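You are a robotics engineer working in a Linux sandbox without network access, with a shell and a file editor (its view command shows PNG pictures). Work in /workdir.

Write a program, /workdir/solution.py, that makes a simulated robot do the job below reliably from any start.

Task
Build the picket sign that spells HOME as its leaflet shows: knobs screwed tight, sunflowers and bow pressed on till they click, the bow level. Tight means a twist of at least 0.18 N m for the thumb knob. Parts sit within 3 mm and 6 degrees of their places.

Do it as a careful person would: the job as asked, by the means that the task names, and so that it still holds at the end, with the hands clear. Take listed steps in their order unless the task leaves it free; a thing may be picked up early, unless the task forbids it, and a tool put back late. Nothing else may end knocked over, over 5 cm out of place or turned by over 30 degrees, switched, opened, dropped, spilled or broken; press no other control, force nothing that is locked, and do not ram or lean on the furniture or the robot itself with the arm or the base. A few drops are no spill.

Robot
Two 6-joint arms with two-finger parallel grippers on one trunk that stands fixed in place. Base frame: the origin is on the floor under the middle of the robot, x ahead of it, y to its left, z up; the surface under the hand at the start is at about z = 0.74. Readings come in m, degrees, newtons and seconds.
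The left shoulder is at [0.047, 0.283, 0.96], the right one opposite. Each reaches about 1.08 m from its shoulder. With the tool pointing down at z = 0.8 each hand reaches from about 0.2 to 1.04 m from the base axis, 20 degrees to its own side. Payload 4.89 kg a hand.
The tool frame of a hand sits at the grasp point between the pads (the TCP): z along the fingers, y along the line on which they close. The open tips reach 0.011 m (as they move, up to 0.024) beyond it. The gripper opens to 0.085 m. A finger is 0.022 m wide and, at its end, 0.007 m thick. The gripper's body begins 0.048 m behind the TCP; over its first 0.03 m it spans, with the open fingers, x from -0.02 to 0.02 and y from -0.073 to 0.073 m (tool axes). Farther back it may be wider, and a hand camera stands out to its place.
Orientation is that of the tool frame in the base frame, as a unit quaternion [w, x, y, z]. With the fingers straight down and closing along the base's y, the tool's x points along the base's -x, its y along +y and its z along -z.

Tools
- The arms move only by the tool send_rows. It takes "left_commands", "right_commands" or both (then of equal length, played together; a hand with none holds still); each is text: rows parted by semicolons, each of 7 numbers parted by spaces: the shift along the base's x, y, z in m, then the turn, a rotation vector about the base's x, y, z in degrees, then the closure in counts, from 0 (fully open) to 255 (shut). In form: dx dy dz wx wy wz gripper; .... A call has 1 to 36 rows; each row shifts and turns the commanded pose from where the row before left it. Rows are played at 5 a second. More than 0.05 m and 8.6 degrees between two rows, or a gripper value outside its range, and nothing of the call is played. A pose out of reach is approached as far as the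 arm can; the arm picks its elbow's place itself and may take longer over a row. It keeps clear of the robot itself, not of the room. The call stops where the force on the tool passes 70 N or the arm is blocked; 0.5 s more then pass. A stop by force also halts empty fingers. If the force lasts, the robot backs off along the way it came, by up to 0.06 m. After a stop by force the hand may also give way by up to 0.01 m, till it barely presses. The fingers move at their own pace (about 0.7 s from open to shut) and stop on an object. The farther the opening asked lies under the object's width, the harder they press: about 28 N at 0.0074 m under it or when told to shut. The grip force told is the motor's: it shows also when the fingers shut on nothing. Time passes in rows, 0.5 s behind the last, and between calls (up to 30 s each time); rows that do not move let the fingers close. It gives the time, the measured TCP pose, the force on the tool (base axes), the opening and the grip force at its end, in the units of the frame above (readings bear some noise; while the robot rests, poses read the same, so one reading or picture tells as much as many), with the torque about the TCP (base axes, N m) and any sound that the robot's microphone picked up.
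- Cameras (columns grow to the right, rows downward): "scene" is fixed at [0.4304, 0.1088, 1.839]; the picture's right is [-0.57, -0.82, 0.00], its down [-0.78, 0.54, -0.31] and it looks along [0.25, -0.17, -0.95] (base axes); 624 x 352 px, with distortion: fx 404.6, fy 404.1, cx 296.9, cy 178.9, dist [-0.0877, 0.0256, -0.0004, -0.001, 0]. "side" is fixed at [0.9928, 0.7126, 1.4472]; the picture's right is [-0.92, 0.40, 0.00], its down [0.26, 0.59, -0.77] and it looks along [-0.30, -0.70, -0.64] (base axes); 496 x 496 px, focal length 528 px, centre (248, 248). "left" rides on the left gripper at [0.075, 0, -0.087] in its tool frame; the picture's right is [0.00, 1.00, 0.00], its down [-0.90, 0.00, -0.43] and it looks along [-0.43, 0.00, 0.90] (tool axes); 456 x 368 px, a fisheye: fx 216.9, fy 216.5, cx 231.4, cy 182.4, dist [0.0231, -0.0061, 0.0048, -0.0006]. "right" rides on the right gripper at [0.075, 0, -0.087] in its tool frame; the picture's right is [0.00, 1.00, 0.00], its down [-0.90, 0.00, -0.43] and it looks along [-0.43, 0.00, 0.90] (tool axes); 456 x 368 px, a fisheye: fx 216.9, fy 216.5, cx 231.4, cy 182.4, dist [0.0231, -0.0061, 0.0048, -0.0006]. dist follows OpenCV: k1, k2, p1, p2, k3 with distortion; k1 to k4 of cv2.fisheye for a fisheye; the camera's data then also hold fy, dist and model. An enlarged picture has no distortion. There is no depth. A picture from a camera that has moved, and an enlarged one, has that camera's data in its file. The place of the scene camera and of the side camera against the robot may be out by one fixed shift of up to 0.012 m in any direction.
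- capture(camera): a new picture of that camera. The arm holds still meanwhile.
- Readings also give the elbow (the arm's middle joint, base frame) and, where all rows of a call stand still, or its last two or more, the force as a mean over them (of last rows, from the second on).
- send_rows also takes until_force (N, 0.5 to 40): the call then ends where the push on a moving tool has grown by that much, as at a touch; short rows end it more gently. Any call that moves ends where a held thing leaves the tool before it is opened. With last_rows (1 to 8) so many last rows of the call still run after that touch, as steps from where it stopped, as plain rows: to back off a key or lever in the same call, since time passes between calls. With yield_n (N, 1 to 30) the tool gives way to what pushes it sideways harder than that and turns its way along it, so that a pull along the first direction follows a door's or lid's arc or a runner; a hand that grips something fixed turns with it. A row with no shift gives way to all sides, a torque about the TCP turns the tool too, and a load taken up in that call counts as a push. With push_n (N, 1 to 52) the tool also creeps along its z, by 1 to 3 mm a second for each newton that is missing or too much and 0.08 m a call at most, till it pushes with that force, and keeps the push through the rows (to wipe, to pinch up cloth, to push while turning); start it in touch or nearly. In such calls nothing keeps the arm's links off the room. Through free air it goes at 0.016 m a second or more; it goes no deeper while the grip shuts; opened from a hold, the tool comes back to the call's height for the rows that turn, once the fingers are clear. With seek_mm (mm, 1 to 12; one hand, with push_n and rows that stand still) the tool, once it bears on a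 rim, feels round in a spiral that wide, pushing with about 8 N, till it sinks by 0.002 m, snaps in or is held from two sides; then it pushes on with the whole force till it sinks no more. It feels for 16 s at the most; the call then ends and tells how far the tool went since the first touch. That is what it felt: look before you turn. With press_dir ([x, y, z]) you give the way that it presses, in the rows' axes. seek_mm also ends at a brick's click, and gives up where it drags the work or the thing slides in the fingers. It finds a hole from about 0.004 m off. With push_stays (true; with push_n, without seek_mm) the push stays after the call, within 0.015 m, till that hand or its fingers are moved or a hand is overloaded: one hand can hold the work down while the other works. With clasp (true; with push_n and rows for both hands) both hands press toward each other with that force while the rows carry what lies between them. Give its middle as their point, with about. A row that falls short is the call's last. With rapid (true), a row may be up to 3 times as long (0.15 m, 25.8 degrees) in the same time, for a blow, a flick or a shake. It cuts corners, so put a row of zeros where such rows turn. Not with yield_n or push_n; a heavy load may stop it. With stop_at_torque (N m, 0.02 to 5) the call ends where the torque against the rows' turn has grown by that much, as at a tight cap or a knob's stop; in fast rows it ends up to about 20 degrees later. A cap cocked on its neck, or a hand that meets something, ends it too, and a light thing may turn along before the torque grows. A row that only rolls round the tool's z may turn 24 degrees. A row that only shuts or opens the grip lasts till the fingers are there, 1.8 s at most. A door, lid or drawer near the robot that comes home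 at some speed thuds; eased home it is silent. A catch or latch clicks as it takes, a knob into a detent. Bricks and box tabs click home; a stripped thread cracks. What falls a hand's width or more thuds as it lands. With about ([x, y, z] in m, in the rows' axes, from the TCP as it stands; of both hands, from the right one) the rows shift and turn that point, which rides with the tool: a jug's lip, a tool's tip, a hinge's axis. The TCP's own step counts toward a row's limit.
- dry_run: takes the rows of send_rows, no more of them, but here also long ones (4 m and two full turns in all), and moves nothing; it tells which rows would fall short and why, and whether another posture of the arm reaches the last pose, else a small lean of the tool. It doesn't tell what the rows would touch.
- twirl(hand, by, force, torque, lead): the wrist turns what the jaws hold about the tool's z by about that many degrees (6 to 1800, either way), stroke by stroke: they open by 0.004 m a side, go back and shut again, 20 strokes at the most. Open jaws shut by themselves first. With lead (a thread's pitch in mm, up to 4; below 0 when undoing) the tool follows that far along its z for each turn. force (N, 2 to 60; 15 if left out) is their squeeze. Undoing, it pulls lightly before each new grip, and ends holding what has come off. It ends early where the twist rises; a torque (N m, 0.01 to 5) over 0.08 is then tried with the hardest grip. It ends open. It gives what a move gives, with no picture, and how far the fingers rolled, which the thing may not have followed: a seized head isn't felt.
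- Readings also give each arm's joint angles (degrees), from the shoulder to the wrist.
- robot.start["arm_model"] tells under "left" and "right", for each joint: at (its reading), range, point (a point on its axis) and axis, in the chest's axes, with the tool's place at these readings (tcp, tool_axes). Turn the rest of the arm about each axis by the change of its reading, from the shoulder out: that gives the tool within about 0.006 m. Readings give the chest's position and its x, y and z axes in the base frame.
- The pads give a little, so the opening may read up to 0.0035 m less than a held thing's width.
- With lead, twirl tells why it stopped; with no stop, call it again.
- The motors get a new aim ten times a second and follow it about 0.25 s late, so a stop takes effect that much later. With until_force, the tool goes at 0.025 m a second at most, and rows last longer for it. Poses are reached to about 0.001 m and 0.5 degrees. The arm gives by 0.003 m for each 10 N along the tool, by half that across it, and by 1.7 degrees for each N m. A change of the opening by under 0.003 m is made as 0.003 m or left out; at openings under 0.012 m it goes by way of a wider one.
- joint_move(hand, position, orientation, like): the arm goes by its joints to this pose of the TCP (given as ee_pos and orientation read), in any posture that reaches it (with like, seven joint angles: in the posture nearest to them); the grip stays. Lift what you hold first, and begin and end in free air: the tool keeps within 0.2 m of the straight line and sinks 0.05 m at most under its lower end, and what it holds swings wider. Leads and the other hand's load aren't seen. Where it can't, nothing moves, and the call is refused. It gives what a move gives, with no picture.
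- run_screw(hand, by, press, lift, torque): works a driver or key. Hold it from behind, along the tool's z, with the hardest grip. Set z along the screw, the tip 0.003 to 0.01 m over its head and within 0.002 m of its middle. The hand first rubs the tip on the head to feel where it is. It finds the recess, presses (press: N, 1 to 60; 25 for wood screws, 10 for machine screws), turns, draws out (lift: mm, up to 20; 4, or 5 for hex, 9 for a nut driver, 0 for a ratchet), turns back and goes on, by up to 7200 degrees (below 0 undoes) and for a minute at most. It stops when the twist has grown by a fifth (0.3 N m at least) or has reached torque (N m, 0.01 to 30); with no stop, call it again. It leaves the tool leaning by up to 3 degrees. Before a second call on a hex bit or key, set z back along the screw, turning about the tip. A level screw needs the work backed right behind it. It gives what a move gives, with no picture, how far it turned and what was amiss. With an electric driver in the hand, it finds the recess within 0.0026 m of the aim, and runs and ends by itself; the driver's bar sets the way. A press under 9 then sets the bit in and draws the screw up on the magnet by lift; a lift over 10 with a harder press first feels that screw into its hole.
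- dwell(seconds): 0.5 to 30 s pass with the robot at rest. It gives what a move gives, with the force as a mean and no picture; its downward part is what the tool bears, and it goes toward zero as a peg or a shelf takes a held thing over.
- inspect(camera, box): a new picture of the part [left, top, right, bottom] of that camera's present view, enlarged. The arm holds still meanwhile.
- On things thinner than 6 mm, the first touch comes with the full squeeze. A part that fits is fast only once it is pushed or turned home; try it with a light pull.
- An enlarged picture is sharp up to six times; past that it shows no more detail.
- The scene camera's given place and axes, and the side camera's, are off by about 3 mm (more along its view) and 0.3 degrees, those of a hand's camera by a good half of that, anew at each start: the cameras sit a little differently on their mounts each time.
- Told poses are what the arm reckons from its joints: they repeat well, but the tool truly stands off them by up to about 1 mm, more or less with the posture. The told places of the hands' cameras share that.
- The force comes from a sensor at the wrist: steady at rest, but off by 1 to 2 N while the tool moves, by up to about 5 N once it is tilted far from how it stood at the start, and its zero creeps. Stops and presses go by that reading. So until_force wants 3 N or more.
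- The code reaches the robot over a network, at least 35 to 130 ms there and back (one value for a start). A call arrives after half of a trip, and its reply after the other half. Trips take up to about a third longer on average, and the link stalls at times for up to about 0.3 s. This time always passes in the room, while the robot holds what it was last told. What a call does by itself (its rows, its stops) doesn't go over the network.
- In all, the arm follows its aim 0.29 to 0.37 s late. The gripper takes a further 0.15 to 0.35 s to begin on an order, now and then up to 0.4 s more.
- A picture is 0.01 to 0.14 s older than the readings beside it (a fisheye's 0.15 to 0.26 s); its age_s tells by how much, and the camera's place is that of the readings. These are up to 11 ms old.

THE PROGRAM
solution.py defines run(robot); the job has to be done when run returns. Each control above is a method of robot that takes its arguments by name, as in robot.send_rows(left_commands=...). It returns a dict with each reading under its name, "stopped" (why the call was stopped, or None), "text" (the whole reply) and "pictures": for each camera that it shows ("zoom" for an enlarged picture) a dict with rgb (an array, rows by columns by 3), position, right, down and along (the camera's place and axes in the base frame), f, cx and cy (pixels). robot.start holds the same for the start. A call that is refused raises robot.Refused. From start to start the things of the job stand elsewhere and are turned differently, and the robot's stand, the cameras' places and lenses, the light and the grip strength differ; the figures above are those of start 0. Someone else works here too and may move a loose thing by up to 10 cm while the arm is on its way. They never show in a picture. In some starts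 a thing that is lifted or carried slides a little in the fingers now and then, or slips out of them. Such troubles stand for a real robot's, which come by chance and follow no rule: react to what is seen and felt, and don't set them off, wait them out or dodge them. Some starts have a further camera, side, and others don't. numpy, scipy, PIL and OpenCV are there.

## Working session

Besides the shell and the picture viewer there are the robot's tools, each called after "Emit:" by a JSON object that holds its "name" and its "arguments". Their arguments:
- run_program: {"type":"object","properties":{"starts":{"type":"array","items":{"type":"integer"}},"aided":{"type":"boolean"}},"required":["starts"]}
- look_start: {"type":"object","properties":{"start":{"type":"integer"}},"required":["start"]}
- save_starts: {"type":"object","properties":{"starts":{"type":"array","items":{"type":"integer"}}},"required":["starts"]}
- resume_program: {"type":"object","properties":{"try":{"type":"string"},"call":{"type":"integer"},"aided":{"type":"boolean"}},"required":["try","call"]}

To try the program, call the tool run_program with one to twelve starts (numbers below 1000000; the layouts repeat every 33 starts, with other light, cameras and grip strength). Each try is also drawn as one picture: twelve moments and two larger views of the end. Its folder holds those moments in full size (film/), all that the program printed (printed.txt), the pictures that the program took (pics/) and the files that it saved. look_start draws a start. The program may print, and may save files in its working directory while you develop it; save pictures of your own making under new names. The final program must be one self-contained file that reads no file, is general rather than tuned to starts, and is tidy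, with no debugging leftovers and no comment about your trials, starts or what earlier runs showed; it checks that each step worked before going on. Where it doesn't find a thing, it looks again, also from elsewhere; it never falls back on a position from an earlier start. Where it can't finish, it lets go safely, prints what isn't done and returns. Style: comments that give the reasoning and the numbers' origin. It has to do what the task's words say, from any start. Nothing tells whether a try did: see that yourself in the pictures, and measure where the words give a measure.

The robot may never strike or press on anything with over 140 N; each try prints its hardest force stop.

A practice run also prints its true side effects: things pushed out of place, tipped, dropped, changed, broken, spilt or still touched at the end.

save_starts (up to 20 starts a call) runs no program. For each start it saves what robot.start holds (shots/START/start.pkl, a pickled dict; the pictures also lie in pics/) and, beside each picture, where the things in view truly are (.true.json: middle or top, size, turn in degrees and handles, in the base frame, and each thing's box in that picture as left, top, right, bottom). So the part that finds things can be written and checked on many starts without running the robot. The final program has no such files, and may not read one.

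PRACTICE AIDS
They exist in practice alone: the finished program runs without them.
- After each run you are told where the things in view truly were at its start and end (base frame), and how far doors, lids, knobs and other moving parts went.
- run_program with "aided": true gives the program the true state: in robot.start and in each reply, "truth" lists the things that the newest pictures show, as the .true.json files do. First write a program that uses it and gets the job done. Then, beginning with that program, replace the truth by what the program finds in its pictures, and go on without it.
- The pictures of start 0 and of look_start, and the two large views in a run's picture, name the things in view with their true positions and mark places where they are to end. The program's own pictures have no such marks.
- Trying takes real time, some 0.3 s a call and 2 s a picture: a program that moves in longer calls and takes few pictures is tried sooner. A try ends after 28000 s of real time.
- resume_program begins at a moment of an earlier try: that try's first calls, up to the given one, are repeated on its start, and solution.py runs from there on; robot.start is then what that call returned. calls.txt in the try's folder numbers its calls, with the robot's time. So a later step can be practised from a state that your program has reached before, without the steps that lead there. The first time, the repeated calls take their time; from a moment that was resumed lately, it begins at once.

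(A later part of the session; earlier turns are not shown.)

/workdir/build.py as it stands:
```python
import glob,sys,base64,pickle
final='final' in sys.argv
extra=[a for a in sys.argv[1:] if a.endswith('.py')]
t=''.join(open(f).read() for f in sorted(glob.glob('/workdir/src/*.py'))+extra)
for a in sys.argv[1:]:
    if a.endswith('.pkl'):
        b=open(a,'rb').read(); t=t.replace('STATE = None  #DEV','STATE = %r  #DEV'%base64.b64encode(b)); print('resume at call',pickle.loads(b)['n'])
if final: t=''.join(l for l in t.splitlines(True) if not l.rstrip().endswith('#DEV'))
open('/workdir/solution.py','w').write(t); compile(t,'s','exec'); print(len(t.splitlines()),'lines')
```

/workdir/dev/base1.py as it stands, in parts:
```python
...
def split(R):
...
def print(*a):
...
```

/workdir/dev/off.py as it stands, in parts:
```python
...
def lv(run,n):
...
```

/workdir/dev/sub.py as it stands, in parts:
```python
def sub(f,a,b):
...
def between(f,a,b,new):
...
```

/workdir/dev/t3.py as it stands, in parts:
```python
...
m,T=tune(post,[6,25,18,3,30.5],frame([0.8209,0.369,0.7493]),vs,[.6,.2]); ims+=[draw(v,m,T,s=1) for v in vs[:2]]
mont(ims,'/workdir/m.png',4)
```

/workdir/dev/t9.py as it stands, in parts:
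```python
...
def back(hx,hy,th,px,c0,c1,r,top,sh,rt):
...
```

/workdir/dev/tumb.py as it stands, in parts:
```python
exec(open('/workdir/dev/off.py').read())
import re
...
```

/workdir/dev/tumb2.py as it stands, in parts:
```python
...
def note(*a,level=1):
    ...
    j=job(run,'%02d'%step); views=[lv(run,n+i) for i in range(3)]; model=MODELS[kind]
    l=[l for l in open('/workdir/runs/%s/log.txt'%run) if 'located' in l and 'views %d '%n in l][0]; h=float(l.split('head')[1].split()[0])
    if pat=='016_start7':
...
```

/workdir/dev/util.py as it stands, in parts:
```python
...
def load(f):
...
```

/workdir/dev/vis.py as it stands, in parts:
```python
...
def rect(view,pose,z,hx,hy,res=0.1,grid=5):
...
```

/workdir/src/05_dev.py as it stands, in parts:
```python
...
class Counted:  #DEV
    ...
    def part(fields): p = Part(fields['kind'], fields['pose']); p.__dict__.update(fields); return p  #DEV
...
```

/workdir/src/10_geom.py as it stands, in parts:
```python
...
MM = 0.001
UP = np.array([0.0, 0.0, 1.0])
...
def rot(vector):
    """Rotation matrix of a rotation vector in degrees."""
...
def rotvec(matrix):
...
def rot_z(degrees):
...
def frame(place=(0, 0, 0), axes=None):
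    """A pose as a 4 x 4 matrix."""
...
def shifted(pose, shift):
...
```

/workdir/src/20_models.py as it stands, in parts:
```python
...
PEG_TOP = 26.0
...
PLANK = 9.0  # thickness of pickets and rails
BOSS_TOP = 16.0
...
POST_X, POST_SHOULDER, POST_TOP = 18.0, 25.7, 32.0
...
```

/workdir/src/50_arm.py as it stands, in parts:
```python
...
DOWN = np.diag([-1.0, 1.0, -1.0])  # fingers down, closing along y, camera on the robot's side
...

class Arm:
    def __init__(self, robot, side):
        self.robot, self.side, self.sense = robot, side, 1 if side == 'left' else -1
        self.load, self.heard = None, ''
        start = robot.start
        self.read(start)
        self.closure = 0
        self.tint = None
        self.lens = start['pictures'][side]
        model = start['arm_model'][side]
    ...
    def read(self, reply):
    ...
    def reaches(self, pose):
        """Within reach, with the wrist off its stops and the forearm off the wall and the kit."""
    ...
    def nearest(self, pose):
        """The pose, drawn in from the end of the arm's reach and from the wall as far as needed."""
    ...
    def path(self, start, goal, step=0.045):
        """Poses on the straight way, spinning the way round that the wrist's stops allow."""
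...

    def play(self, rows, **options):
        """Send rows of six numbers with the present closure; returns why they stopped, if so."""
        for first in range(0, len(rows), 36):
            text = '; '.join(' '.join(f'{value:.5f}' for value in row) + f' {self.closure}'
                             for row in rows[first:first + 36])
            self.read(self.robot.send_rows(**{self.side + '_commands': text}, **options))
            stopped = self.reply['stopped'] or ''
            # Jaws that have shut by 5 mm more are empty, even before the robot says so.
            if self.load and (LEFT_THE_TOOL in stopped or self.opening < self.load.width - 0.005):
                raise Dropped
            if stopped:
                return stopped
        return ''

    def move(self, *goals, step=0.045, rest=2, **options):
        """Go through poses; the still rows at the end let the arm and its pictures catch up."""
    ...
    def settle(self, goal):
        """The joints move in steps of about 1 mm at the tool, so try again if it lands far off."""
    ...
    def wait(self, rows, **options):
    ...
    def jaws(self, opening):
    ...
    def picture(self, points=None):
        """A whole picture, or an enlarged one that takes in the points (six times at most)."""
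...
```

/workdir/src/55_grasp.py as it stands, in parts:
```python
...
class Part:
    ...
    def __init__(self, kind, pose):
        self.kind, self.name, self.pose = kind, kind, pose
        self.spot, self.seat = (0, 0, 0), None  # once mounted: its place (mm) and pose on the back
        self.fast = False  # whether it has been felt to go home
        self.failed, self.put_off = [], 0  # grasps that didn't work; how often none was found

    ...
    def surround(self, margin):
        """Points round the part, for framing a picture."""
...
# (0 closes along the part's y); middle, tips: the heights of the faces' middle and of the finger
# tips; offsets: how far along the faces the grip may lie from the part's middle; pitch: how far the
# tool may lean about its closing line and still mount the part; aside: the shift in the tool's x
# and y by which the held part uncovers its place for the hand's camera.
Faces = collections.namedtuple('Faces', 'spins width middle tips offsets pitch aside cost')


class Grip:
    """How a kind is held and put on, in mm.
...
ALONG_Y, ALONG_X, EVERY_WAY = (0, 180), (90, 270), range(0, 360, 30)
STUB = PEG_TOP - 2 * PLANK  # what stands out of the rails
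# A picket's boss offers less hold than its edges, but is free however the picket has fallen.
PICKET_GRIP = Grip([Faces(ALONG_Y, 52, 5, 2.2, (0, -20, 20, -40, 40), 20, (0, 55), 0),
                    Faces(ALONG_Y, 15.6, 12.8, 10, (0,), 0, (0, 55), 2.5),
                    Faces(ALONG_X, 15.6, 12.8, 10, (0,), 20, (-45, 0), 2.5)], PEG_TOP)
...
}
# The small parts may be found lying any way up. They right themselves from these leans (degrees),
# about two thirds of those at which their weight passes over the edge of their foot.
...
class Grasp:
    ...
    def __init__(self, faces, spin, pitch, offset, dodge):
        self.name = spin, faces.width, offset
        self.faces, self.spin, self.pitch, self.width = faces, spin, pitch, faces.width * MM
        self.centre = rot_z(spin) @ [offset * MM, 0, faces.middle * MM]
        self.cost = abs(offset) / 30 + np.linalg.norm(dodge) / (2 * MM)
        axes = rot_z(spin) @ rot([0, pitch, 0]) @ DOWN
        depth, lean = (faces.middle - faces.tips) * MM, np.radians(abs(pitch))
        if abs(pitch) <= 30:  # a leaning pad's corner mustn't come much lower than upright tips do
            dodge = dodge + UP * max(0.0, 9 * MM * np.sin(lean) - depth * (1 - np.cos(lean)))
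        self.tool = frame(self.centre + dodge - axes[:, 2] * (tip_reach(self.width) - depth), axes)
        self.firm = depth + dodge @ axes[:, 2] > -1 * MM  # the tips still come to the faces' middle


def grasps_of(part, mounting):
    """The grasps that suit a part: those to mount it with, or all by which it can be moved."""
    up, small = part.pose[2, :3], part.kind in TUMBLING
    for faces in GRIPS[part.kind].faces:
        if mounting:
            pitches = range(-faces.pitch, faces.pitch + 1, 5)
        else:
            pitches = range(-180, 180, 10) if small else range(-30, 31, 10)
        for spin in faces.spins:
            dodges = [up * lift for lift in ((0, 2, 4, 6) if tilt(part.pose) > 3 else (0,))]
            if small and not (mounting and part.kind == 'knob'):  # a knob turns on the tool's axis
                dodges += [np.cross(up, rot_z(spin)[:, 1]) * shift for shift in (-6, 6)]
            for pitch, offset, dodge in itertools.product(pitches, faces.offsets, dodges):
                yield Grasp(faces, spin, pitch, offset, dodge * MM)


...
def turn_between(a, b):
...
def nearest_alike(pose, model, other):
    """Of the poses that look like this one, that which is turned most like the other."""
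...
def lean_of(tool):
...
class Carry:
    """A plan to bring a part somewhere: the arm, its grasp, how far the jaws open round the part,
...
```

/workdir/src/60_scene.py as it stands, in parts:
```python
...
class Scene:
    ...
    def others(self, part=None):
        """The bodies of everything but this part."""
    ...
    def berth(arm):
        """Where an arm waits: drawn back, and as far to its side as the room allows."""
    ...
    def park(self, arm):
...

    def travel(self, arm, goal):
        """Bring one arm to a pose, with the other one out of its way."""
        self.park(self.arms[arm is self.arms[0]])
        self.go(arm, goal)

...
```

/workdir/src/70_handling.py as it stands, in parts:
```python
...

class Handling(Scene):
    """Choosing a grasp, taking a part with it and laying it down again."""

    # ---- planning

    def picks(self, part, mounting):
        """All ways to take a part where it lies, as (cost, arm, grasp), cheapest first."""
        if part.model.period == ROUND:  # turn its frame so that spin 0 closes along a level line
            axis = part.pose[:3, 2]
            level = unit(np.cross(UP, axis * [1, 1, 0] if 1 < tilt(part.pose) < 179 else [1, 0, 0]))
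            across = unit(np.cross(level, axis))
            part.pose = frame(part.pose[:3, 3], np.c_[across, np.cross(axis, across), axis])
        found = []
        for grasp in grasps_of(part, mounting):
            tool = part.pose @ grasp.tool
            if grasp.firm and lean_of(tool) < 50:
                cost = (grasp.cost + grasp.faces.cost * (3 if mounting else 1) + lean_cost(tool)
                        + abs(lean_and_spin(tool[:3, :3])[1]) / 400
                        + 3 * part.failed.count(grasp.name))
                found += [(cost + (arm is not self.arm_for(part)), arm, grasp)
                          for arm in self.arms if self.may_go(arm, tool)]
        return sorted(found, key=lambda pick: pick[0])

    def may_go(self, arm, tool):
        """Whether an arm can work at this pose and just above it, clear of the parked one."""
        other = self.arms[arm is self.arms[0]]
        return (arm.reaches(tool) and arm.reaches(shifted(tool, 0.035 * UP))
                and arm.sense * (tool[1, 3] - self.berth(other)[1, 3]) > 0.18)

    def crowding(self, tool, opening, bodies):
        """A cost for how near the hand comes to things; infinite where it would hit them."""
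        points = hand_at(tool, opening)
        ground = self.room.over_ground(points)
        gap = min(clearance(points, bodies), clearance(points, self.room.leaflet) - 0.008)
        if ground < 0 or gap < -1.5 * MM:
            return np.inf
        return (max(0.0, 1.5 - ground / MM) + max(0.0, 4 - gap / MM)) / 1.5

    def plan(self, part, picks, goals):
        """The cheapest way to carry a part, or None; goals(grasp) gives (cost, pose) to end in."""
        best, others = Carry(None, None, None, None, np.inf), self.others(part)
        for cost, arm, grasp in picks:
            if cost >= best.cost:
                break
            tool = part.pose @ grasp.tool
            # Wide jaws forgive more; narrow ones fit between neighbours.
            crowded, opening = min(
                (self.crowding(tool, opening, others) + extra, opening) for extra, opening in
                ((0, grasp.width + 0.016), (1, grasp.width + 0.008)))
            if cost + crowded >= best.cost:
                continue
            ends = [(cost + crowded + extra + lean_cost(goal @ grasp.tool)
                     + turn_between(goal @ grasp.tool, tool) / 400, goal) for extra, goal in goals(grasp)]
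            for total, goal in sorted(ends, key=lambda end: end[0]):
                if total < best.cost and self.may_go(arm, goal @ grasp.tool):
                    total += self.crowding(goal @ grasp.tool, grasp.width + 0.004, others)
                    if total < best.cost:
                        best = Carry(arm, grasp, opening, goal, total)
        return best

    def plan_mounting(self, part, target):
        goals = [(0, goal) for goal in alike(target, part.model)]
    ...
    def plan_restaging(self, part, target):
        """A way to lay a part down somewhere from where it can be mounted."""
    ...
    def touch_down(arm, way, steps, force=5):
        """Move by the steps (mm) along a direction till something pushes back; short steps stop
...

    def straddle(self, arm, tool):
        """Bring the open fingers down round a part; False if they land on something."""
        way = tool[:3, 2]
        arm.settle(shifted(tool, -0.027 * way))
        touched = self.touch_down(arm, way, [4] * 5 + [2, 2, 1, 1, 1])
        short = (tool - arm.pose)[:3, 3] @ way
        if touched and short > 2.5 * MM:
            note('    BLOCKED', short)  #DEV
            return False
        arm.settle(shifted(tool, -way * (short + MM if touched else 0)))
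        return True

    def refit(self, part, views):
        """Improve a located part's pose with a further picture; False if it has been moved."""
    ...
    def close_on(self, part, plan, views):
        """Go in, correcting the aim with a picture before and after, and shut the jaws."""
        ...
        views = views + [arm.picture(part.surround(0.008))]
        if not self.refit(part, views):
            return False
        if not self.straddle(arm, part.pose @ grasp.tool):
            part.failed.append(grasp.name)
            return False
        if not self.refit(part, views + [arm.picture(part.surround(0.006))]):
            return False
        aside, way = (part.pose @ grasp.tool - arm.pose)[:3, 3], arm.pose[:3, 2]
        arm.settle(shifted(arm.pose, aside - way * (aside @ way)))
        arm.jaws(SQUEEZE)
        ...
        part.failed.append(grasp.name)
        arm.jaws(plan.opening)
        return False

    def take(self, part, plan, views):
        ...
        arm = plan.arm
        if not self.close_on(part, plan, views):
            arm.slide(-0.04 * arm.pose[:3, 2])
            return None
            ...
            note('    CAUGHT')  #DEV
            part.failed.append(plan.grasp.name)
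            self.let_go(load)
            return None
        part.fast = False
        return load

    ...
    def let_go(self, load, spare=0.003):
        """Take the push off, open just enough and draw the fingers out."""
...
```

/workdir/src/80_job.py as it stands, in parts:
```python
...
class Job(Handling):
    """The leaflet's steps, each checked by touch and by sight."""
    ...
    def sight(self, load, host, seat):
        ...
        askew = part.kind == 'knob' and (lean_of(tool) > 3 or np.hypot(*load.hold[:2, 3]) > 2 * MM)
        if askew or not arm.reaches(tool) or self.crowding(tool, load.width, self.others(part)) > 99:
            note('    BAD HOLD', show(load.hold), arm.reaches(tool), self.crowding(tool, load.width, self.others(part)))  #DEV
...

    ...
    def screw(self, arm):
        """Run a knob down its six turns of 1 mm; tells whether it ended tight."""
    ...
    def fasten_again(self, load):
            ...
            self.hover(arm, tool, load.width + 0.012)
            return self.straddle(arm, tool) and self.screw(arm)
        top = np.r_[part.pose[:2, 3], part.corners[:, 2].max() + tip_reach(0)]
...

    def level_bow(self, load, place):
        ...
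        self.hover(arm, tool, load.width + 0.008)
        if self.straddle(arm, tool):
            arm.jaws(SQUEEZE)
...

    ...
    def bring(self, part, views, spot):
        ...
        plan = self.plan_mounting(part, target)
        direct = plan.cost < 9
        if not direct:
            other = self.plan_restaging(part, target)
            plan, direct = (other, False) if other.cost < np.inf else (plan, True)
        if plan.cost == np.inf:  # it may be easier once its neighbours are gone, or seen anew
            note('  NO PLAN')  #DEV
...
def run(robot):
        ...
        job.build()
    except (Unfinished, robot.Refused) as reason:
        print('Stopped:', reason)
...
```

```bash
cd /workdir; grep -l dry_run -r dev src; ls dev; grep -h "" runs/002_start0/printed.txt | head -30 | cut -c1-600
```

```text
C0.pkl
ba.py
base0.py
base1.py
ev.sh
lg.sh
mounts11.pkl
off.py
redo.py
src_014
sub.py
t1.py
t10.py
t11.py
t2.py
t3.py
t4.py
t5.py
t6.py
t7.py
t8.py
t9.py
tumb.py
tumb2.py
undef.py
util.py
vis.py
x_a.py
x_flip.py
x_look.py
x_survey.py
{'name': 'sign back', 'centre': [0.7, -0.015, 0.769], 'size': [0.29, 0.197, 0.04], 'yaw': -90.0, 'tilt': 0, 'foot_top_z': [0.749, 0.789]}
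{'name': 'white picket', 'centre': [0.646, 0.37, 0.765], 'size': [0.052, 0.213, 0.016], 'yaw': -90.0, 'tilt': 0, 'foot_top_z': [0.757, 0.773]}
{'name': 'green picket', 'centre': [0.646, 0.285, 0.765], 'size': [0.052, 0.213, 0.016], 'yaw': -90.0, 'tilt': 0, 'foot_top_z': [0.757, 0.773]}
{'name': 'white picket', 'centre': [0.646, -0.315, 0.765], 'size': [0.052, 0.213, 0.016], 'yaw': -90.0, 'tilt': 0, 'foot_top_z': [0.757, 0.773]}
{'name': 'green picket', 'centre': [0.646, -0.4, 0.765], 'size': [0.052, 0.213, 0.016], 'yaw': -90.0, 'tilt': 0, 'foot_top_z': [0.757, 0.773]}
{'name': 'cross rail', 'centre': [0.547, -0.015, 0.761], 'size': [0.27, 0.026, 0.009], 'yaw': -90.0, 'tilt': 0, 'foot_top_z': [0.757, 0.766]}
{'name': 'cross rail', 'centre': [0.85, -0.015, 0.761], 'size': [0.27, 0.026, 0.009], 'yaw': -90.0, 'tilt': 0, 'foot_top_z': [0.757, 0.766]}
{'name': 'letter h plaque', 'centre': [0.877, 0.279, 0.757], 'size': [0.05, 0.056, 0.016], 'yaw': 34.0, 'tilt': 14, 'foot_top_z': [0.74, 0.774]}
{'name': 'wreath plaque', 'centre': [0.82, 0.37, 0.765], 'size': [0.05, 0.056, 0.032], 'yaw': -90.0, 'tilt': 0, 'foot_top_z': [0.749, 0.781]}
{'name': 'letter m plaque', 'centre': [0.843, -0.289, 0.757], 'size': [0.05, 0.056, 0.016], 'yaw': -79.0, 'tilt': 0, 'foot_top_z': [0.749, 0.765]}
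{'name': 'letter e plaque', 'centre': [0.901, -0.382, 0.753], 'size': [0.05, 0.056, 0.016], 'yaw': -111.0, 'tilt': 9, 'foot_top_z': [0.74, 0.767]}
{'name': 'thumb knob', 'centre': [0.546, 0.159, 0.758], 'size': [0.027, 0.027, 0.018], 'yaw': -160.0, 'tilt': 0, 'foot_top_z': [0.749, 0.767]}
{'name': 'sunflower button', 'centre': [0.69, 0.195, 0.759], 'size': [0.037, 0.037, 0.021], 'yaw': -90.0, 'tilt': 0, 'foot_top_z': [0.749, 0.77]}
{'name': 'thumb knob', 'centre': [0.613, 0.221, 0.758], 'size': [0.027, 0.027, 0.018], 'yaw': -156.0, 'tilt': 0, 'foot_top_z': [0.749, 0.767]}
{'name': 'sunflower button', 'centre': [0.755, 0.195, 0.759], 'size': [0.037, 0.037, 0.021], 'yaw': -90.0, 'tilt': 0, 'foot_top_z': [0.749, 0.77]}
{'name': 'thumb knob', 'centre': [0.538, -0.21, 0.758], 'size': [0.027, 0.027, 0.018], 'yaw': -124.0, 'tilt': 0, 'foot_top_z': [0.749, 0.767]}
<class 'list'>
leaf {'position': array([0.4304, 0.1088, 1.839 ]), 'right': array([-0.5662, -0.8243,  0.    ]), 'down': array([-0.7848,  0.5391, -0.3058]), 'along': array([ 0.2521, -0.1732, -0.9521]), 'f': 831.1, 'cx': 474.6, 'cy': 378.7, 'age_s': 0.041, 'rgb': (350, 624, 3)} None
2.05 times; it has an f, cx and cy of its own
dict_keys(['stopped', 'text', '2.05 times; it has an f, cx and cy of its own', 'truth', 'pictures'])
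leaf {'position': array([0.4304, 0.1088, 1.839 ]), 'right': array([-0.5662, -0.8243,  0.    ]), 'down': array([-0.7848,  0.5391, -0.3058]), 'along': array([ 0.2521, -0.1732, -0.9521]), 'f': 1524.0, 'cx': 740.1, 'cy': 535.2, 'age_s': 0.047, 'rgb': (350, 624, 3)} None
leaf {'position': array([0.4304, 0.1088, 1.839 ]), 'right': array([-0.5662, -0.8243,  0.    ]), 'down': array([-0.7848,  0.5391, -0.3058]), 'along': array([ 0.2521, -0.1732, -0.9521]), 'f': 1516.7, 'cx': 510.1, 'cy': 685.2, 'age_s': 0.024, 'rgb': (350, 624, 3)} None
leaf {'position': array([0.4304, 0.1088, 1.839 ]), 'right': array([-0.5662, -0.8243,  0.    ]), 'down': array([-0.7848,  0.5391, -0.3058]), 'along': array([ 0.2521, -0.1732, -0.9521]), 'f': 1551.0, 'cx': 628.8, 'cy': 384.2, 'age_s': 0.05, 'rgb': (350, 624, 3)} None
leaf {'position': array([0.4304, 0.1088, 1.839 ]), 'right': array([-0.5662, -0.8243,  0.    ]), 'down': array([-0.7848,  0.5391, -0.3058]), 'along': array([ 0.2521, -0.1732, -0.9521]), 'f': 1543.4, 'cx': 434.9, 'cy': 537.2, 'age_s': 0.049, 'rgb': (350, 624, 3)} None
side {'position': array([0.9928, 0.7126, 1.4472]), 'right': array([-0.9173,  0.3982,  0.    ]), 'down': array([ 0.256 ,  0.5898, -0.7659]), 'along': array([-0.305 , -0.7026, -0.643 ]), 'f': 1047.1, 'cx': 234.1, 'cy': 214.3, 'age_s': 0.019, 'rgb': (496, 496, 3)} None
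side {'position': array([0.9928, 0.7126, 1.4472]), 'right': array([-0.9173,  0.3982,  0.    ]), 'down': array([ 0.256 ,  0.5898, -0.7659]), 'along': array([-0.305 , -0.7026, -0.643 ]), 'f': 934.9, 'cx': 155.9, 'cy': 56.7, 'age_s': 0.026, 'rgb': (496, 496, 3)} None
side {'position': array([0.9928, 0.7126, 1.4472]), 'right': array([-0.9173,  0.3982,  0.    ]), 'down': array([ 0.256 ,  0.5898, -0.7659]), 'along': array([-0.305 , -0.7026, -0.643 ]), 'f': 1189.9, 'cx': 401.3, 'cy': 401.3, 'age_s': 0.035, 'rgb': (496, 496, 3)} None
left {'position': array([0.4315, 0.2407, 1.1453]), 'right': array([-2.e-04,  1.e+00,  6.e-04]), 'down': array([ 0.9029, -0.    ,  0.4298]), 'along': array([ 4.298e-01,  6.000e-04, -9.029e-01]), 'f': 422.1, 'cx': 231.6, 'cy': 160.5, 'age_s': 0.207, 'rgb': (456, 456, 3)} None
left {'position': array([0.4315, 0.2407, 1.1453]), 'right': array([-2.e-04,  1.e+00,  6.e-04]), 'down': array([ 0.9029, -0.    ,  0.4298]), 'along': array([ 4.298e-01,  6.000e-04, -9.029e-01]), 'f': 216.9, 'cx': 231.4, 'cy': 182.4, 'fy': 216.5, 'dist': array([ 0.0231, -0.0061,  0.0048, -0.0006]), 'model': 'fisheye', 'age_s': 0.213, 'rgb': (368, 456, 3)} None
taken
```

```bash
cd /workdir && cat > dev/x_dry.py <<'EOF'

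def run(robot):
    robot = Counted(robot)
    job = Job(robot)
    for arm in job.arms:
        arm.bound = 0.6
        job.go = lambda arm, goal: arm.move(goal)
        job.park(arm)
    def rows_for(arm, *goals, step=0.3):
        rows = []
        for start, goal in zip((arm.pose,) + goals, goals):
            poses = arm.path(start, goal, step)
            poses = poses[:-1:6] + poses[-1:]
            rows += [np.r_[b[:3, 3] - a[:3, 3], rotvec(b[:3, :3] @ a[:3, :3].T)] for a, b in zip(poses, poses[1:])]
        return '; '.join(' '.join(f'{value:.5f}' for value in row) + ' 0' for row in rows)
    arm = job.arms[1]
    for place, lean in (([0.463, 0.328, 0.76], [0, 0, 0]), ([0.463, 0.328, 0.76], [0, -49, 0]), ([0.463, 0.328, 0.76], [35, -35, 0]),([0.463, 0.328, 0.76], [-35, -35, 0]), ([0.463, 0.0, 0.76], [0, -49, 0]), ([0.463, -0.3, 0.76], [0, -49, 0]), ([1.2, -0.3, 0.76], [0, 0, 0]), ([0.7, -0.3, 0.76], [0, 0, 0])):
        goal = frame(place, rot(lean) @ DOWN)
        t = time.time()
        r = robot.dry_run(right_commands=rows_for(arm, shifted(goal, 0.1 * UP), goal))
        print(place, lean, arm.reaches(goal), '%.2f' % (time.time() - t), {k: v for k, v in r.items() if k != 'pictures'})
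    print(arm.wait(1), arm.reply['time_s'])
    r = robot.send_rows(right_commands='; '.join(['0.045 0 0 0 0 0 0'] * 20))
    print({k: v for k, v in r.items() if k != 'pictures'})
EOF
python3 build.py dev/x_dry.py
```

```text
2228 lines
```

Emit:
{"name": "run_program", "arguments": {"starts": [13]}}

```text
start 13: the program ran to its end; ended at 10 s after 12 calls; force stops 0; side effects: none; picture: runs/018_start13/film.png
truly, at the start (base frame, m): sign back middle [0.65, -0.015, 0.769], turned -90.0 degrees; white picket middle [0.597, 0.37, 0.765], turned -90.0 degrees; green picket middle [0.597, 0.285, 0.765], turned -90.0 degrees; white picket middle [0.597, -0.315, 0.765], turned -90.0 degrees; green picket middle [0.612, -0.4, 0.765], turned -90.0 degrees; cross rail middle [0.497, -0.015, 0.761], turned -90.0 degrees; cross rail middle [0.8, -0.015, 0.761], turned -90.0 degrees; letter h plaque middle [0.78, 0.29, 0.757], turned 64.0 degrees; wreath plaque middle [0.83, 0.37, 0.764], turned -96.0 degrees; letter m plaque middle [0.8, -0.211, 0.757], turned -153.0 degrees; letter e plaque middle [0.82, -0.37, 0.757], turned -92.0 degrees; thumb knob middle [0.456, 0.328, 0.753], turned -96.0 degrees; sunflower button middle [0.631, 0.219, 0.759], turned -152.0 degrees; thumb knob middle [0.568, 0.158, 0.758], turned -100.0 degrees; sunflower button middle [0.705, 0.195, 0.759], turned -90.0 degrees; thumb knob middle [0.5, -0.197, 0.758], turned -167.0 degrees
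truly, at the end (base frame, m): sign back middle [0.65, -0.015, 0.769], turned -90.0 degrees; white picket middle [0.597, 0.37, 0.765], turned -90.0 degrees; green picket middle [0.597, 0.285, 0.765], turned -90.0 degrees; white picket middle [0.597, -0.315, 0.765], turned -90.0 degrees; green picket middle [0.612, -0.4, 0.765], turned -90.0 degrees; cross rail middle [0.497, -0.015, 0.761], turned -90.0 degrees; cross rail middle [0.8, -0.015, 0.761], turned -90.0 degrees; letter h plaque middle [0.78, 0.29, 0.757], turned 64.0 degrees; wreath plaque middle [0.83, 0.37, 0.764], turned -96.0 degrees; letter m plaque middle [0.8, -0.211, 0.757], turned -153.0 degrees; letter e plaque middle [0.82, -0.37, 0.757], turned -92.0 degrees; thumb knob middle [0.456, 0.328, 0.753], turned -96.0 degrees; sunflower button middle [0.631, 0.219, 0.759], turned -152.0 degrees; thumb knob middle [0.568, 0.158, 0.758], turned -100.0 degrees; sunflower button middle [0.705, 0.195, 0.759], turned -90.0 degrees; thumb knob middle [0.5, -0.197, 0.758], turned -167.0 degrees
)"}
[1.2, -0.3, 0.76] [0, 0, 0] False 0.11 {'stopped': None, 'text': 'right hand would fall short: row 1, 2 (row 1: joint 3 at its end (1 is at the shoulder); short by 0.247 m and 0.0 degrees; no clear posture reaches the last pose from here)', 'right hand would fall short': 'row 1, 2 (row 1: joint 3 at its end (1 is at the shoulder); short by 0.247 m and 0.0 degrees; no clear posture reaches the last pose from here)'}
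[0.7, -0.3, 0.76] [0, 0, 0] True 0.07 {'stopped': None, 'text': 'every row is in reach', 'every row is in reach': ''}
 6.3
{'stopped': None, 'text': "time_s: 9.5\nleft_ee_pos: [0.4199, 0.457, 1.0206]\nleft_orientation: [0.0, 0.0, 1.0, 0.0]\nleft_ft_force: [0.2, 0.1, -0.2]\nleft_ft_torque: [0.0, 0.04, 0.02]\nleft_width: 0.0851\nleft_grasp_force: 0.0\nleft_joint angles: [-27.6, -19.7, 0.0, 124.1, 104.4, 90.0, -27.6]\nleft_elbow: [-0.0642, 0.347, 1.36]\nright_ee_pos: [0.9298, -0.4562, 1.0194]\nright_orientation: [0.002, 0.0, 1.0, 0.0]\nright_ft_force: [0.3, 0.3, 0.4]\nright_ft_torque: [-0.05, 0.05, -0.01]\nright_width: 0.0851\nright_grasp_force: 0.1\nright_joint angles: [-11.3, 67.8, 0.0, 1.2, 69.2, 90.0, -11.3]\nright_elbow: [0.4469, -0.4899, 1.1209]\nright hand out of reach, approached as far as the arm can: row 12 (row 12: joint 3 at its end (1 is at the shoulder); short by 0.031 m and 0.0 degrees)\nright joints allow a turn about the tool's z of: [180.0, -160.0]\nchest position: [-0.0, 0.0001, 0.9599]\nchest axes: [[1.0, 0.0001, 0.0], [-0.0001, 1.0, 0.0], [0.0, 0.0, 1.0]]", 'time_s': 9.5, 'left_ee_pos': [0.4199, 0.457, 1.0206], 'left_orientation': [0.0, 0.0, 1.0, 0.0], 'left_ft_force': [0.2, 0.1, -0.2], 'left_ft_torque': [0.0, 0.04, 0.02], 'left_width': 0.0851, 'left_grasp_force': 0.0, 'left_joint angles': [-27.6, -19.7, 0.0, 124.1, 104.4, 90.0, -27.6], 'left_elbow': [-0.0642, 0.347, 1.36], 'right_ee_pos': [0.9298, -0.4562, 1.0194], 'right_orientation': [0.002, 0.0, 1.0, 0.0], 'right_ft_force': [0.3, 0.3, 0.4], 'right_ft_torque': [-0.05, 0.05, -0.01], 'right_width': 0.0851, 'right_grasp_force': 0.1, 'right_joint angles': [-11.3, 67.8, 0.0, 1.2, 69.2, 90.0, -11.3], 'right_elbow': [0.4469, -0.4899, 1.1209], 'right hand out of reach, approached as far as the arm can': 'row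 12 (row 12: joint 3 at its end (1 is at the shoulder); short by 0.031 m and 0.0 degrees)', "right joints allow a turn about the tool's z of": [180.0, -160.0], 'chest position': [-0.0, 0.0001, 0.9599], 'chest axes': [[1.0, 0.0001, 0.0], [-0.0001, 1.0, 0.0], [0.0, 0.0, 1.0]]}
```

```bash
cd /workdir && cut -c1-420 runs/018_start13/printed.txt | head -7; cat runs/018_start13/calls.txt
```

```text
[0.463, 0.328, 0.76] [0, 0, 0] True 0.08 {'stopped': None, 'text': 'every row is in reach', 'every row is in reach': ''}
[0.463, 0.328, 0.76] [0, -49, 0] False 0.07 {'stopped': None, 'text': 'every row is in reach', 'every row is in reach': ''}
[0.463, 0.328, 0.76] [35, -35, 0] False 0.08 {'stopped': None, 'text': 'every row is in reach', 'every row is in reach': ''}
[0.463, 0.328, 0.76] [-35, -35, 0] False 0.32 {'stopped': None, 'text': 'right hand would fall short: row 2 (row 2: the arm would meet the other arm; short by 0.007 m and 0.0 degrees; another posture of the arm reaches the last pose)', 'right hand would fall short': 'row 2 (row 2: the arm would meet the other arm; short by 0.007 m and 0.0 degrees; another posture of the arm reaches the last pose)'}
[0.463, 0.0, 0.76] [0, -49, 0] False 0.07 {'stopped': None, 'text': 'every row is in reach', 'every row is in reach': ''}
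[0.463, -0.3, 0.76] [0, -49, 0] False 0.09 {'stopped': None, 'text': "right hand would fall short: row 1, 2 (row 1: the arm would meet the robot's body; short by 0.045 m and 10.0 degrees; no clear posture reaches the last pose from here; it does with the tool turned by [-10.0, 0.0, -11.0] degrees about the base axes)", 'right hand would fall short': "row 1, 2 (row 1: the arm would meet the robot's body; short by 0.04
[1.2, -0.3, 0.76] [0, 0, 0] False 0.11 {'stopped': None, 'text': 'right hand would fall short: row 1, 2 (row 1: joint 3 at its end (1 is at the shoulder); short by 0.247 m and 0.0 degrees; no clear posture reaches the last pose from here)', 'right hand would fall short': 'row 1, 2 (row 1: joint 3 at its end (1 is at the shoulder); short by 0.247 m and 0.0 degrees; no clear posture reaches the last pose from here)'}
1 2.6 s send_rows
2 4.9 s send_rows
3 4.9 s dry_run
4 5.0 s dry_run
5 5.0 s dry_run
6 5.0 s dry_run
7 5.1 s dry_run
8 5.1 s dry_run
9 5.2 s dry_run
10 5.2 s dry_run
11 6.3 s send_rows
12 9.5 s send_rows
```

```bash
cd /workdir && cat > /tmp/e1.py <<'EOF'
exec(open('/workdir/dev/sub.py').read())
A='src/50_arm.py'; G='src/55_grasp.py'; H='src/70_handling.py'; J='src/80_job.py'; S='src/60_scene.py'
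sub(A,'''class Arm:
    def __init__''','''def rows_through(poses):
    return [np.r_[b[:3, 3] - a[:3, 3], rotvec(b[:3, :3] @ a[:3, :3].T)]
            for a, b in zip(poses, poses[1:])]


class Arm:
    def __init__''')
sub(A,'''    def play(self, rows, **options):
        """Send rows of six numbers with the present closure; returns why they stopped, if so."""
        for first in range(0, len(rows), 36):
            text = '; '.join(' '.join(f'{value:.5f}' for value in row) + f' {self.closure}'
                             for row in rows[first:first + 36])
            self.read(self.robot.send_rows(**{self.side + '_commands': text}, **options))
            stopped = self.reply['stopped'] or ''
''','''    def commands(self, rows):
        """Rows of six numbers with the present closure, as the robot takes them."""
        return {self.side + '_commands': '; '.join(
            ' '.join(f'{value:.5f}' for value in row) + f' {self.closure}' for row in rows)}

    def play(self, rows, **options):
        """Send rows; returns why they stopped, if so."""
        for first in range(0, len(rows), 36):
            self.read(self.robot.send_rows(**self.commands(rows[first:first + 36]), **options))
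            stopped = self.reply['stopped'] or ''
            if 'out of reach' in self.reply['text']: note('    FELL SHORT', [l for l in self.reply['text'].split('\\n') if 'out of reach' in l])  #DEV
''')
sub(A,'''        rows = []
        for start, goal in zip((self.pose,) + goals, goals):
            poses = self.path(start, goal, step)
            rows += [np.r_[b[:3, 3] - a[:3, 3], rotvec(b[:3, :3] @ a[:3, :3].T)]
                     for a, b in zip(poses, poses[1:])]
        return self.play(rows + [np.zeros(6)] * rest, **options)
''','''        rows = [row for start, goal in zip((self.pose,) + goals, goals)
                for row in rows_through(self.path(start, goal, step))]
        return self.play(rows + [np.zeros(6)] * rest, **options)

    def strides(self, *goals):
        """The same way in long rows, for a dry run."""
        legs = [self.path(start, goal, 1) for start, goal in zip((self.pose,) + goals, goals)]
        return [row for leg in legs for row in rows_through(leg[:-1:7] + leg[-1:])]
''')
sub(G,"self.failed, self.put_off = [], 0  # grasps that didn't work; how often none was found",
      "self.failed = []  # the tool's poses at which a grasp came to nothing\n        self.put_off = 0  # how often no grasp was found")
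sub(G,'''# tips; offsets: how far along the faces the grip may lie from the part's middle; pitch: how far the
# tool may lean about its closing line and still mount the part; aside: the shift in the tool's x
# and y by which the held part uncovers its place for the hand's camera.
Faces = collections.namedtuple('Faces', 'spins width middle tips offsets pitch aside cost')''',
'''# tips; offsets: how far along the faces the grip may lie from the part's middle; pitch: how far the
# tool may lean about its closing line and still mount the part; aside: the shift in the tool's x
# and y by which the held part uncovers its place for the hand's camera; play: how far from their
# middle the 22 mm pads may take a small part.
Faces = collections.namedtuple('Faces', 'spins width middle tips offsets pitch aside cost play',
                               defaults=((0,), 0, (0, 0), 0, 0))''')
between(G,"PICKET_GRIP = Grip(","# The small parts may be found",'''PICKET_GRIP = Grip([Faces(ALONG_Y, 52, 5, 2.2, (0, -20, 20, -40, 40), pitch=20, aside=(0, 55)),
                    Faces(ALONG_Y, 15.6, 12.8, 10, aside=(0, 55), cost=2.5),
                    Faces(ALONG_X, 15.6, 12.8, 10, pitch=20, aside=(-45, 0), cost=2.5)], PEG_TOP)
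GRIPS = {
    'white picket': PICKET_GRIP,
    'green picket': PICKET_GRIP,
    'rail': Grip([Faces(ALONG_X, 26, 5, 2.2, (0, -15, 15, -66, 66), pitch=30, aside=(0, 40))],
                 PEG_TOP - PLANK),
    'knob': Grip([Faces(EVERY_WAY, 27.2, 10.5, 4, play=6)], STUB, rest=6),
    'sunflower': Grip([Faces(EVERY_WAY, 37, 15, 7, pitch=10, play=6)], STUB, rest=1.6),
    'plaque': Grip([Faces(ALONG_Y, 50, 10, 6, (0, -10, 10), pitch=20, aside=(-40, 0)),
                    Faces(ALONG_X, 56, 10, 6, (0, -10, 10), pitch=20, aside=(-40, 0), cost=0.2)],
                   BOSS_TOP - PLANK),
    'bow': Grip([Faces(ALONG_Y, 46, 6, 2.2, pitch=10, play=6),
                 Faces(ALONG_X, 11.4, 6, 2.2, pitch=10, cost=0.2)], POST_TOP - POST_SHOULDER),
}
''')
sub(G,"        self.name = spin, faces.width, offset\n","        self.name = spin, faces.width, offset, (dodge * 1000).round(1).tolist()  #DEV\n")
sub(G,"        self.firm = depth + dodge @ axes[:, 2] > -1 * MM  # the tips still come to the faces' middle\n",
      "        # The tips have to come within 1 mm of the faces' middle; slack is what they have to spare.\n        self.slack = depth + dodge @ axes[:, 2] + 1 * MM\n")
sub(G,"""            if small and not (mounting and part.kind == 'knob'):  # a knob turns on the tool's axis
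                dodges += [np.cross(up, rot_z(spin)[:, 1]) * shift for shift in (-6, 6)]""",
"""            if faces.play and not (mounting and part.kind == 'knob'):  # it turns on the tool's axis
                dodges += [np.cross(up, rot_z(spin)[:, 1]) * faces.play * side for side in (-1, 1)]""")
sub(H,'''class Handling(Scene):''','''def failure_cost(tool, failed):
    """Poses with the pads where they have failed before are dear, the very same ones dearer."""
    return sum(2 + 1.5 * (turn_between(tool, other) < 25) for other in failed
               if np.linalg.norm((tool - other)[:3, 3]) < 0.012
               and abs(tool[:3, 1] @ other[:3, 1]) > 0.94)


class Handling(Scene):''')
sub(H,"if grasp.firm and lean_of(tool) < 50:","if grasp.slack > 0 and lean_of(tool) < 50:")
sub(H,"+ 3 * part.failed.count(grasp.name))","+ failure_cost(tool, part.failed))")
sub(H,'''        """Whether an arm can work at this pose and just above it, clear of the parked one."""
        other = self.arms[arm is self.arms[0]]
        return (arm.reaches(tool) and arm.reaches(shifted(tool, 0.035 * UP))
                and arm.sense * (tool[1, 3] - self.berth(other)[1, 3]) > 0.18)
''','''        """Whether an arm can work at this pose and draw back from it, clear of the parked one."""
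        return (all(arm.reaches(shifted(tool, -back * tool[:3, 2])) for back in (0, 0.035))
                and arm.sense * (tool[1, 3] - self.berth(self.other(arm))[1, 3]) > 0.18)

    def rehearse(self, arm, *stations):
        """Whether the robot would take a hand down to each pose, once the other one is parked.

        Only the robot knows where an arm meets the trunk or the other arm."""
        other, goals = self.other(arm), []
        for tool in stations:
            behind = arm.nearest(shifted(tool, -0.045 * tool[:3, 2]))
            goals += [arm.nearest(shifted(behind, 0.04 * UP)), tool, behind]
        first, then = other.strides(self.berth(other)), arm.strides(*goals)
        try:
            reply = self.robot.dry_run(**other.commands(first + [np.zeros(6)] * len(then)),
                                       **arm.commands([np.zeros(6)] * len(first) + then))
        except self.robot.Refused as reason:  # the way winds too much for one call
            note('    REHEARSAL REFUSED', reason)  #DEV
            return False
        if 'fall short' in reply['text']: note('      rehearsal', reply['text'])  #DEV
        return 'fall short' not in reply['text']
'''.replace(" as reason:",":").replace("'    REHEARSAL REFUSED', reason","'    REHEARSAL REFUSED'"))
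sub(H,'''    def crowding(self, tool, opening, bodies):
        """A cost for how near the hand comes to things; infinite where it would hit them."""''','''    def crowding(self, tool, opening, bodies, overlap=1.5 * MM):
        """A cost for how near the hand comes to things; infinite where it would hit them. The
        hand's outline is a generous one, so a little overlap is no contact yet."""''')
sub(H,"if ground < 0 or gap < -1.5 * MM:","if ground < 0 or gap < -overlap:")
sub(H,'''                    if total < best.cost:
                        best = Carry(arm, grasp, opening, goal, total)
''','''                    if total < best.cost:
                        if not self.rehearse(arm, tool, goal @ grasp.tool):
                            break
                        best = Carry(arm, grasp, opening, goal, total)
''')
sub(H,'''    def straddle(self, arm, tool):
        """Bring the open fingers down round a part; False if they land on something."""
        way = tool[:3, 2]
        arm.settle(shifted(tool, -0.027 * way))
        touched = self.touch_down(arm, way, [4] * 5 + [2, 2, 1, 1, 1])
        short = (tool - arm.pose)[:3, 3] @ way
        if touched and short > 2.5 * MM:
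            note('    BLOCKED', short)  #DEV
            return False
        arm.settle(shifted(tool, -way * (short + MM if touched else 0)))
        return True
''','''    def straddle(self, arm, tool, grasp):
        """Bring the open fingers down round a part; False if they don't get deep enough."""
        way = tool[:3, 2]
        arm.settle(shifted(tool, -0.027 * way))
        touched = self.touch_down(arm, way, [4] * 5 + [2, 2, 1, 1, 1])
        short = (tool - arm.pose)[:3, 3] @ way
        if short > (min(2.5 * MM, grasp.slack + 0.5 * MM) if touched else 5 * MM):
            note('    BLOCKED', short, touched)  #DEV
            return False
        arm.settle(shifted(tool, -way * (short + MM if touched else 0)))
        return True
''')
sub(H,'''        if not self.refit(part, views):
            return False
        if not self.straddle(arm, part.pose @ grasp.tool):
            part.failed.append(grasp.name)
            return False
        if not self.refit(part, views + [arm.picture(part.surround(0.006))]):
            return False
''','''        if not (self.refit(part, views) and self.straddle(arm, part.pose @ grasp.tool, grasp)
                and self.refit(part, views + [arm.picture(part.surround(0.006))])):
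            return False
''')
sub(H,'''        part.failed.append(grasp.name)
        arm.jaws(plan.opening)''','''        arm.jaws(plan.opening)''')
sub(H,'''        if not self.close_on(part, plan, views):
            arm.slide''','''        part.failed.append(part.pose @ plan.grasp.tool)  # till it is seen to work
        if not self.close_on(part, plan, views):
            arm.slide''')
sub(H,'''            part.failed.append(plan.grasp.name)
            self.let_go(load)
            return None
        part.fast = False
''','''            self.let_go(load)
            return None
        part.fast, part.failed = False, []
''')
sub(S,'''    def travel(self, arm, goal):
        """Bring one arm to a pose, with the other one out of its way."""
        self.park(self.arms[arm is self.arms[0]])''','''    def other(self, arm):
        return self.arms[arm is self.arms[0]]

    def travel(self, arm, goal):
        """Bring one arm to a pose, with the other one out of its way."""
        self.park(self.other(arm))''')
sub(J,"if askew or not arm.reaches(tool) or self.crowding(tool, load.width, self.others(part)) > 99:",
"""crowded = self.crowding(tool, load.width, self.others(part), overlap=3 * MM) == np.inf
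        if askew or crowded or not arm.reaches(tool):""")
sub(J,"return self.straddle(arm, tool) and self.screw(arm)","return self.straddle(arm, tool, load.grasp) and self.screw(arm)")
sub(J,"if self.straddle(arm, tool):","if self.straddle(arm, tool, load.grasp):")
sub(J,'''        direct = plan.cost < 9
        if not direct:
            other = self.plan_restaging(part, target)
            plan, direct = (other, False) if other.cost < np.inf else (plan, True)
''','''        direct = True
        if plan.cost > 4:  # an awkward grasp: two easy ones may be safer
            other = self.plan_restaging(part, target)
            if other.cost + 2.5 < plan.cost or (plan.cost > 9 and other.cost < np.inf):
                plan, direct = other, False
''')
EOF
python3 /tmp/e1.py; cat dev/sub.py; python3 build.py; python3 dev/undef.py
```

```text
def sub(f,a,b):
    f='/workdir/src/'+f if '/' not in f else f
    t=open(f).read(); assert t.count(a)==1,(f,t.count(a),a); open(f,'w').write(t.replace(a,b))
def between(f,a,b,new):
    f='/workdir/src/'+f if '/' not in f else f
    t=open(f).read(); assert t.count(a)==1,(f,t.count(a),a); i=t.index(a); j=t.index(b,i+1) if b else len(t)
    open(f,'w').write(t[:i]+new+t[j:])
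2247 lines
attr? bearing
attr? out
attr? stretch
attr? twist
unused __getattr__
unused os
```

```bash
cd /workdir && python3 - <<'EOF'
t=open('dev/off.py').read()
t=t.replace("    n=0\n","    n=0; Refused=KeyError\n    def dry_run(s,**k): return {'text':''}\n")
open('dev/off.py','w').write(t)
EOF
cat > /tmp/h.py <<'EOF'
exec(open('/workdir/dev/off.py').read())
import re
ims=[]
for run in ('017_start1','017_start4','017_start12','017_start18','017_start5','017_start9','017_start11'):
    t=open('/workdir/runs/%s/log.txt'%run).read(); t=t[t.index('STEP 14 '):t.index('STEP 15 ')]
    n=int(re.findall(r'check (\d+)',t)[-1]); j=job(run,'15'); p=[q for q in j.mounted if q.name=='H'][0]
    pose=nearest_alike(p.pose,p.model,j.back.pose)
    im=np.mean([rect(lv(run,n+k),pose,16,34,32,0.2,0) for k in (0,1)],0).astype(np.uint8)
    cv2.putText(im,run[4:],(5,15),0,.5,(0,255,255)); ims.append(im)
ims.append(ims[0]*0)
cv2.imwrite('/workdir/m.png',np.vstack([np.hstack(ims[:4]),np.hstack(ims[4:])]))
EOF
python3 /tmp/h.py
```

```text
(no output)
```

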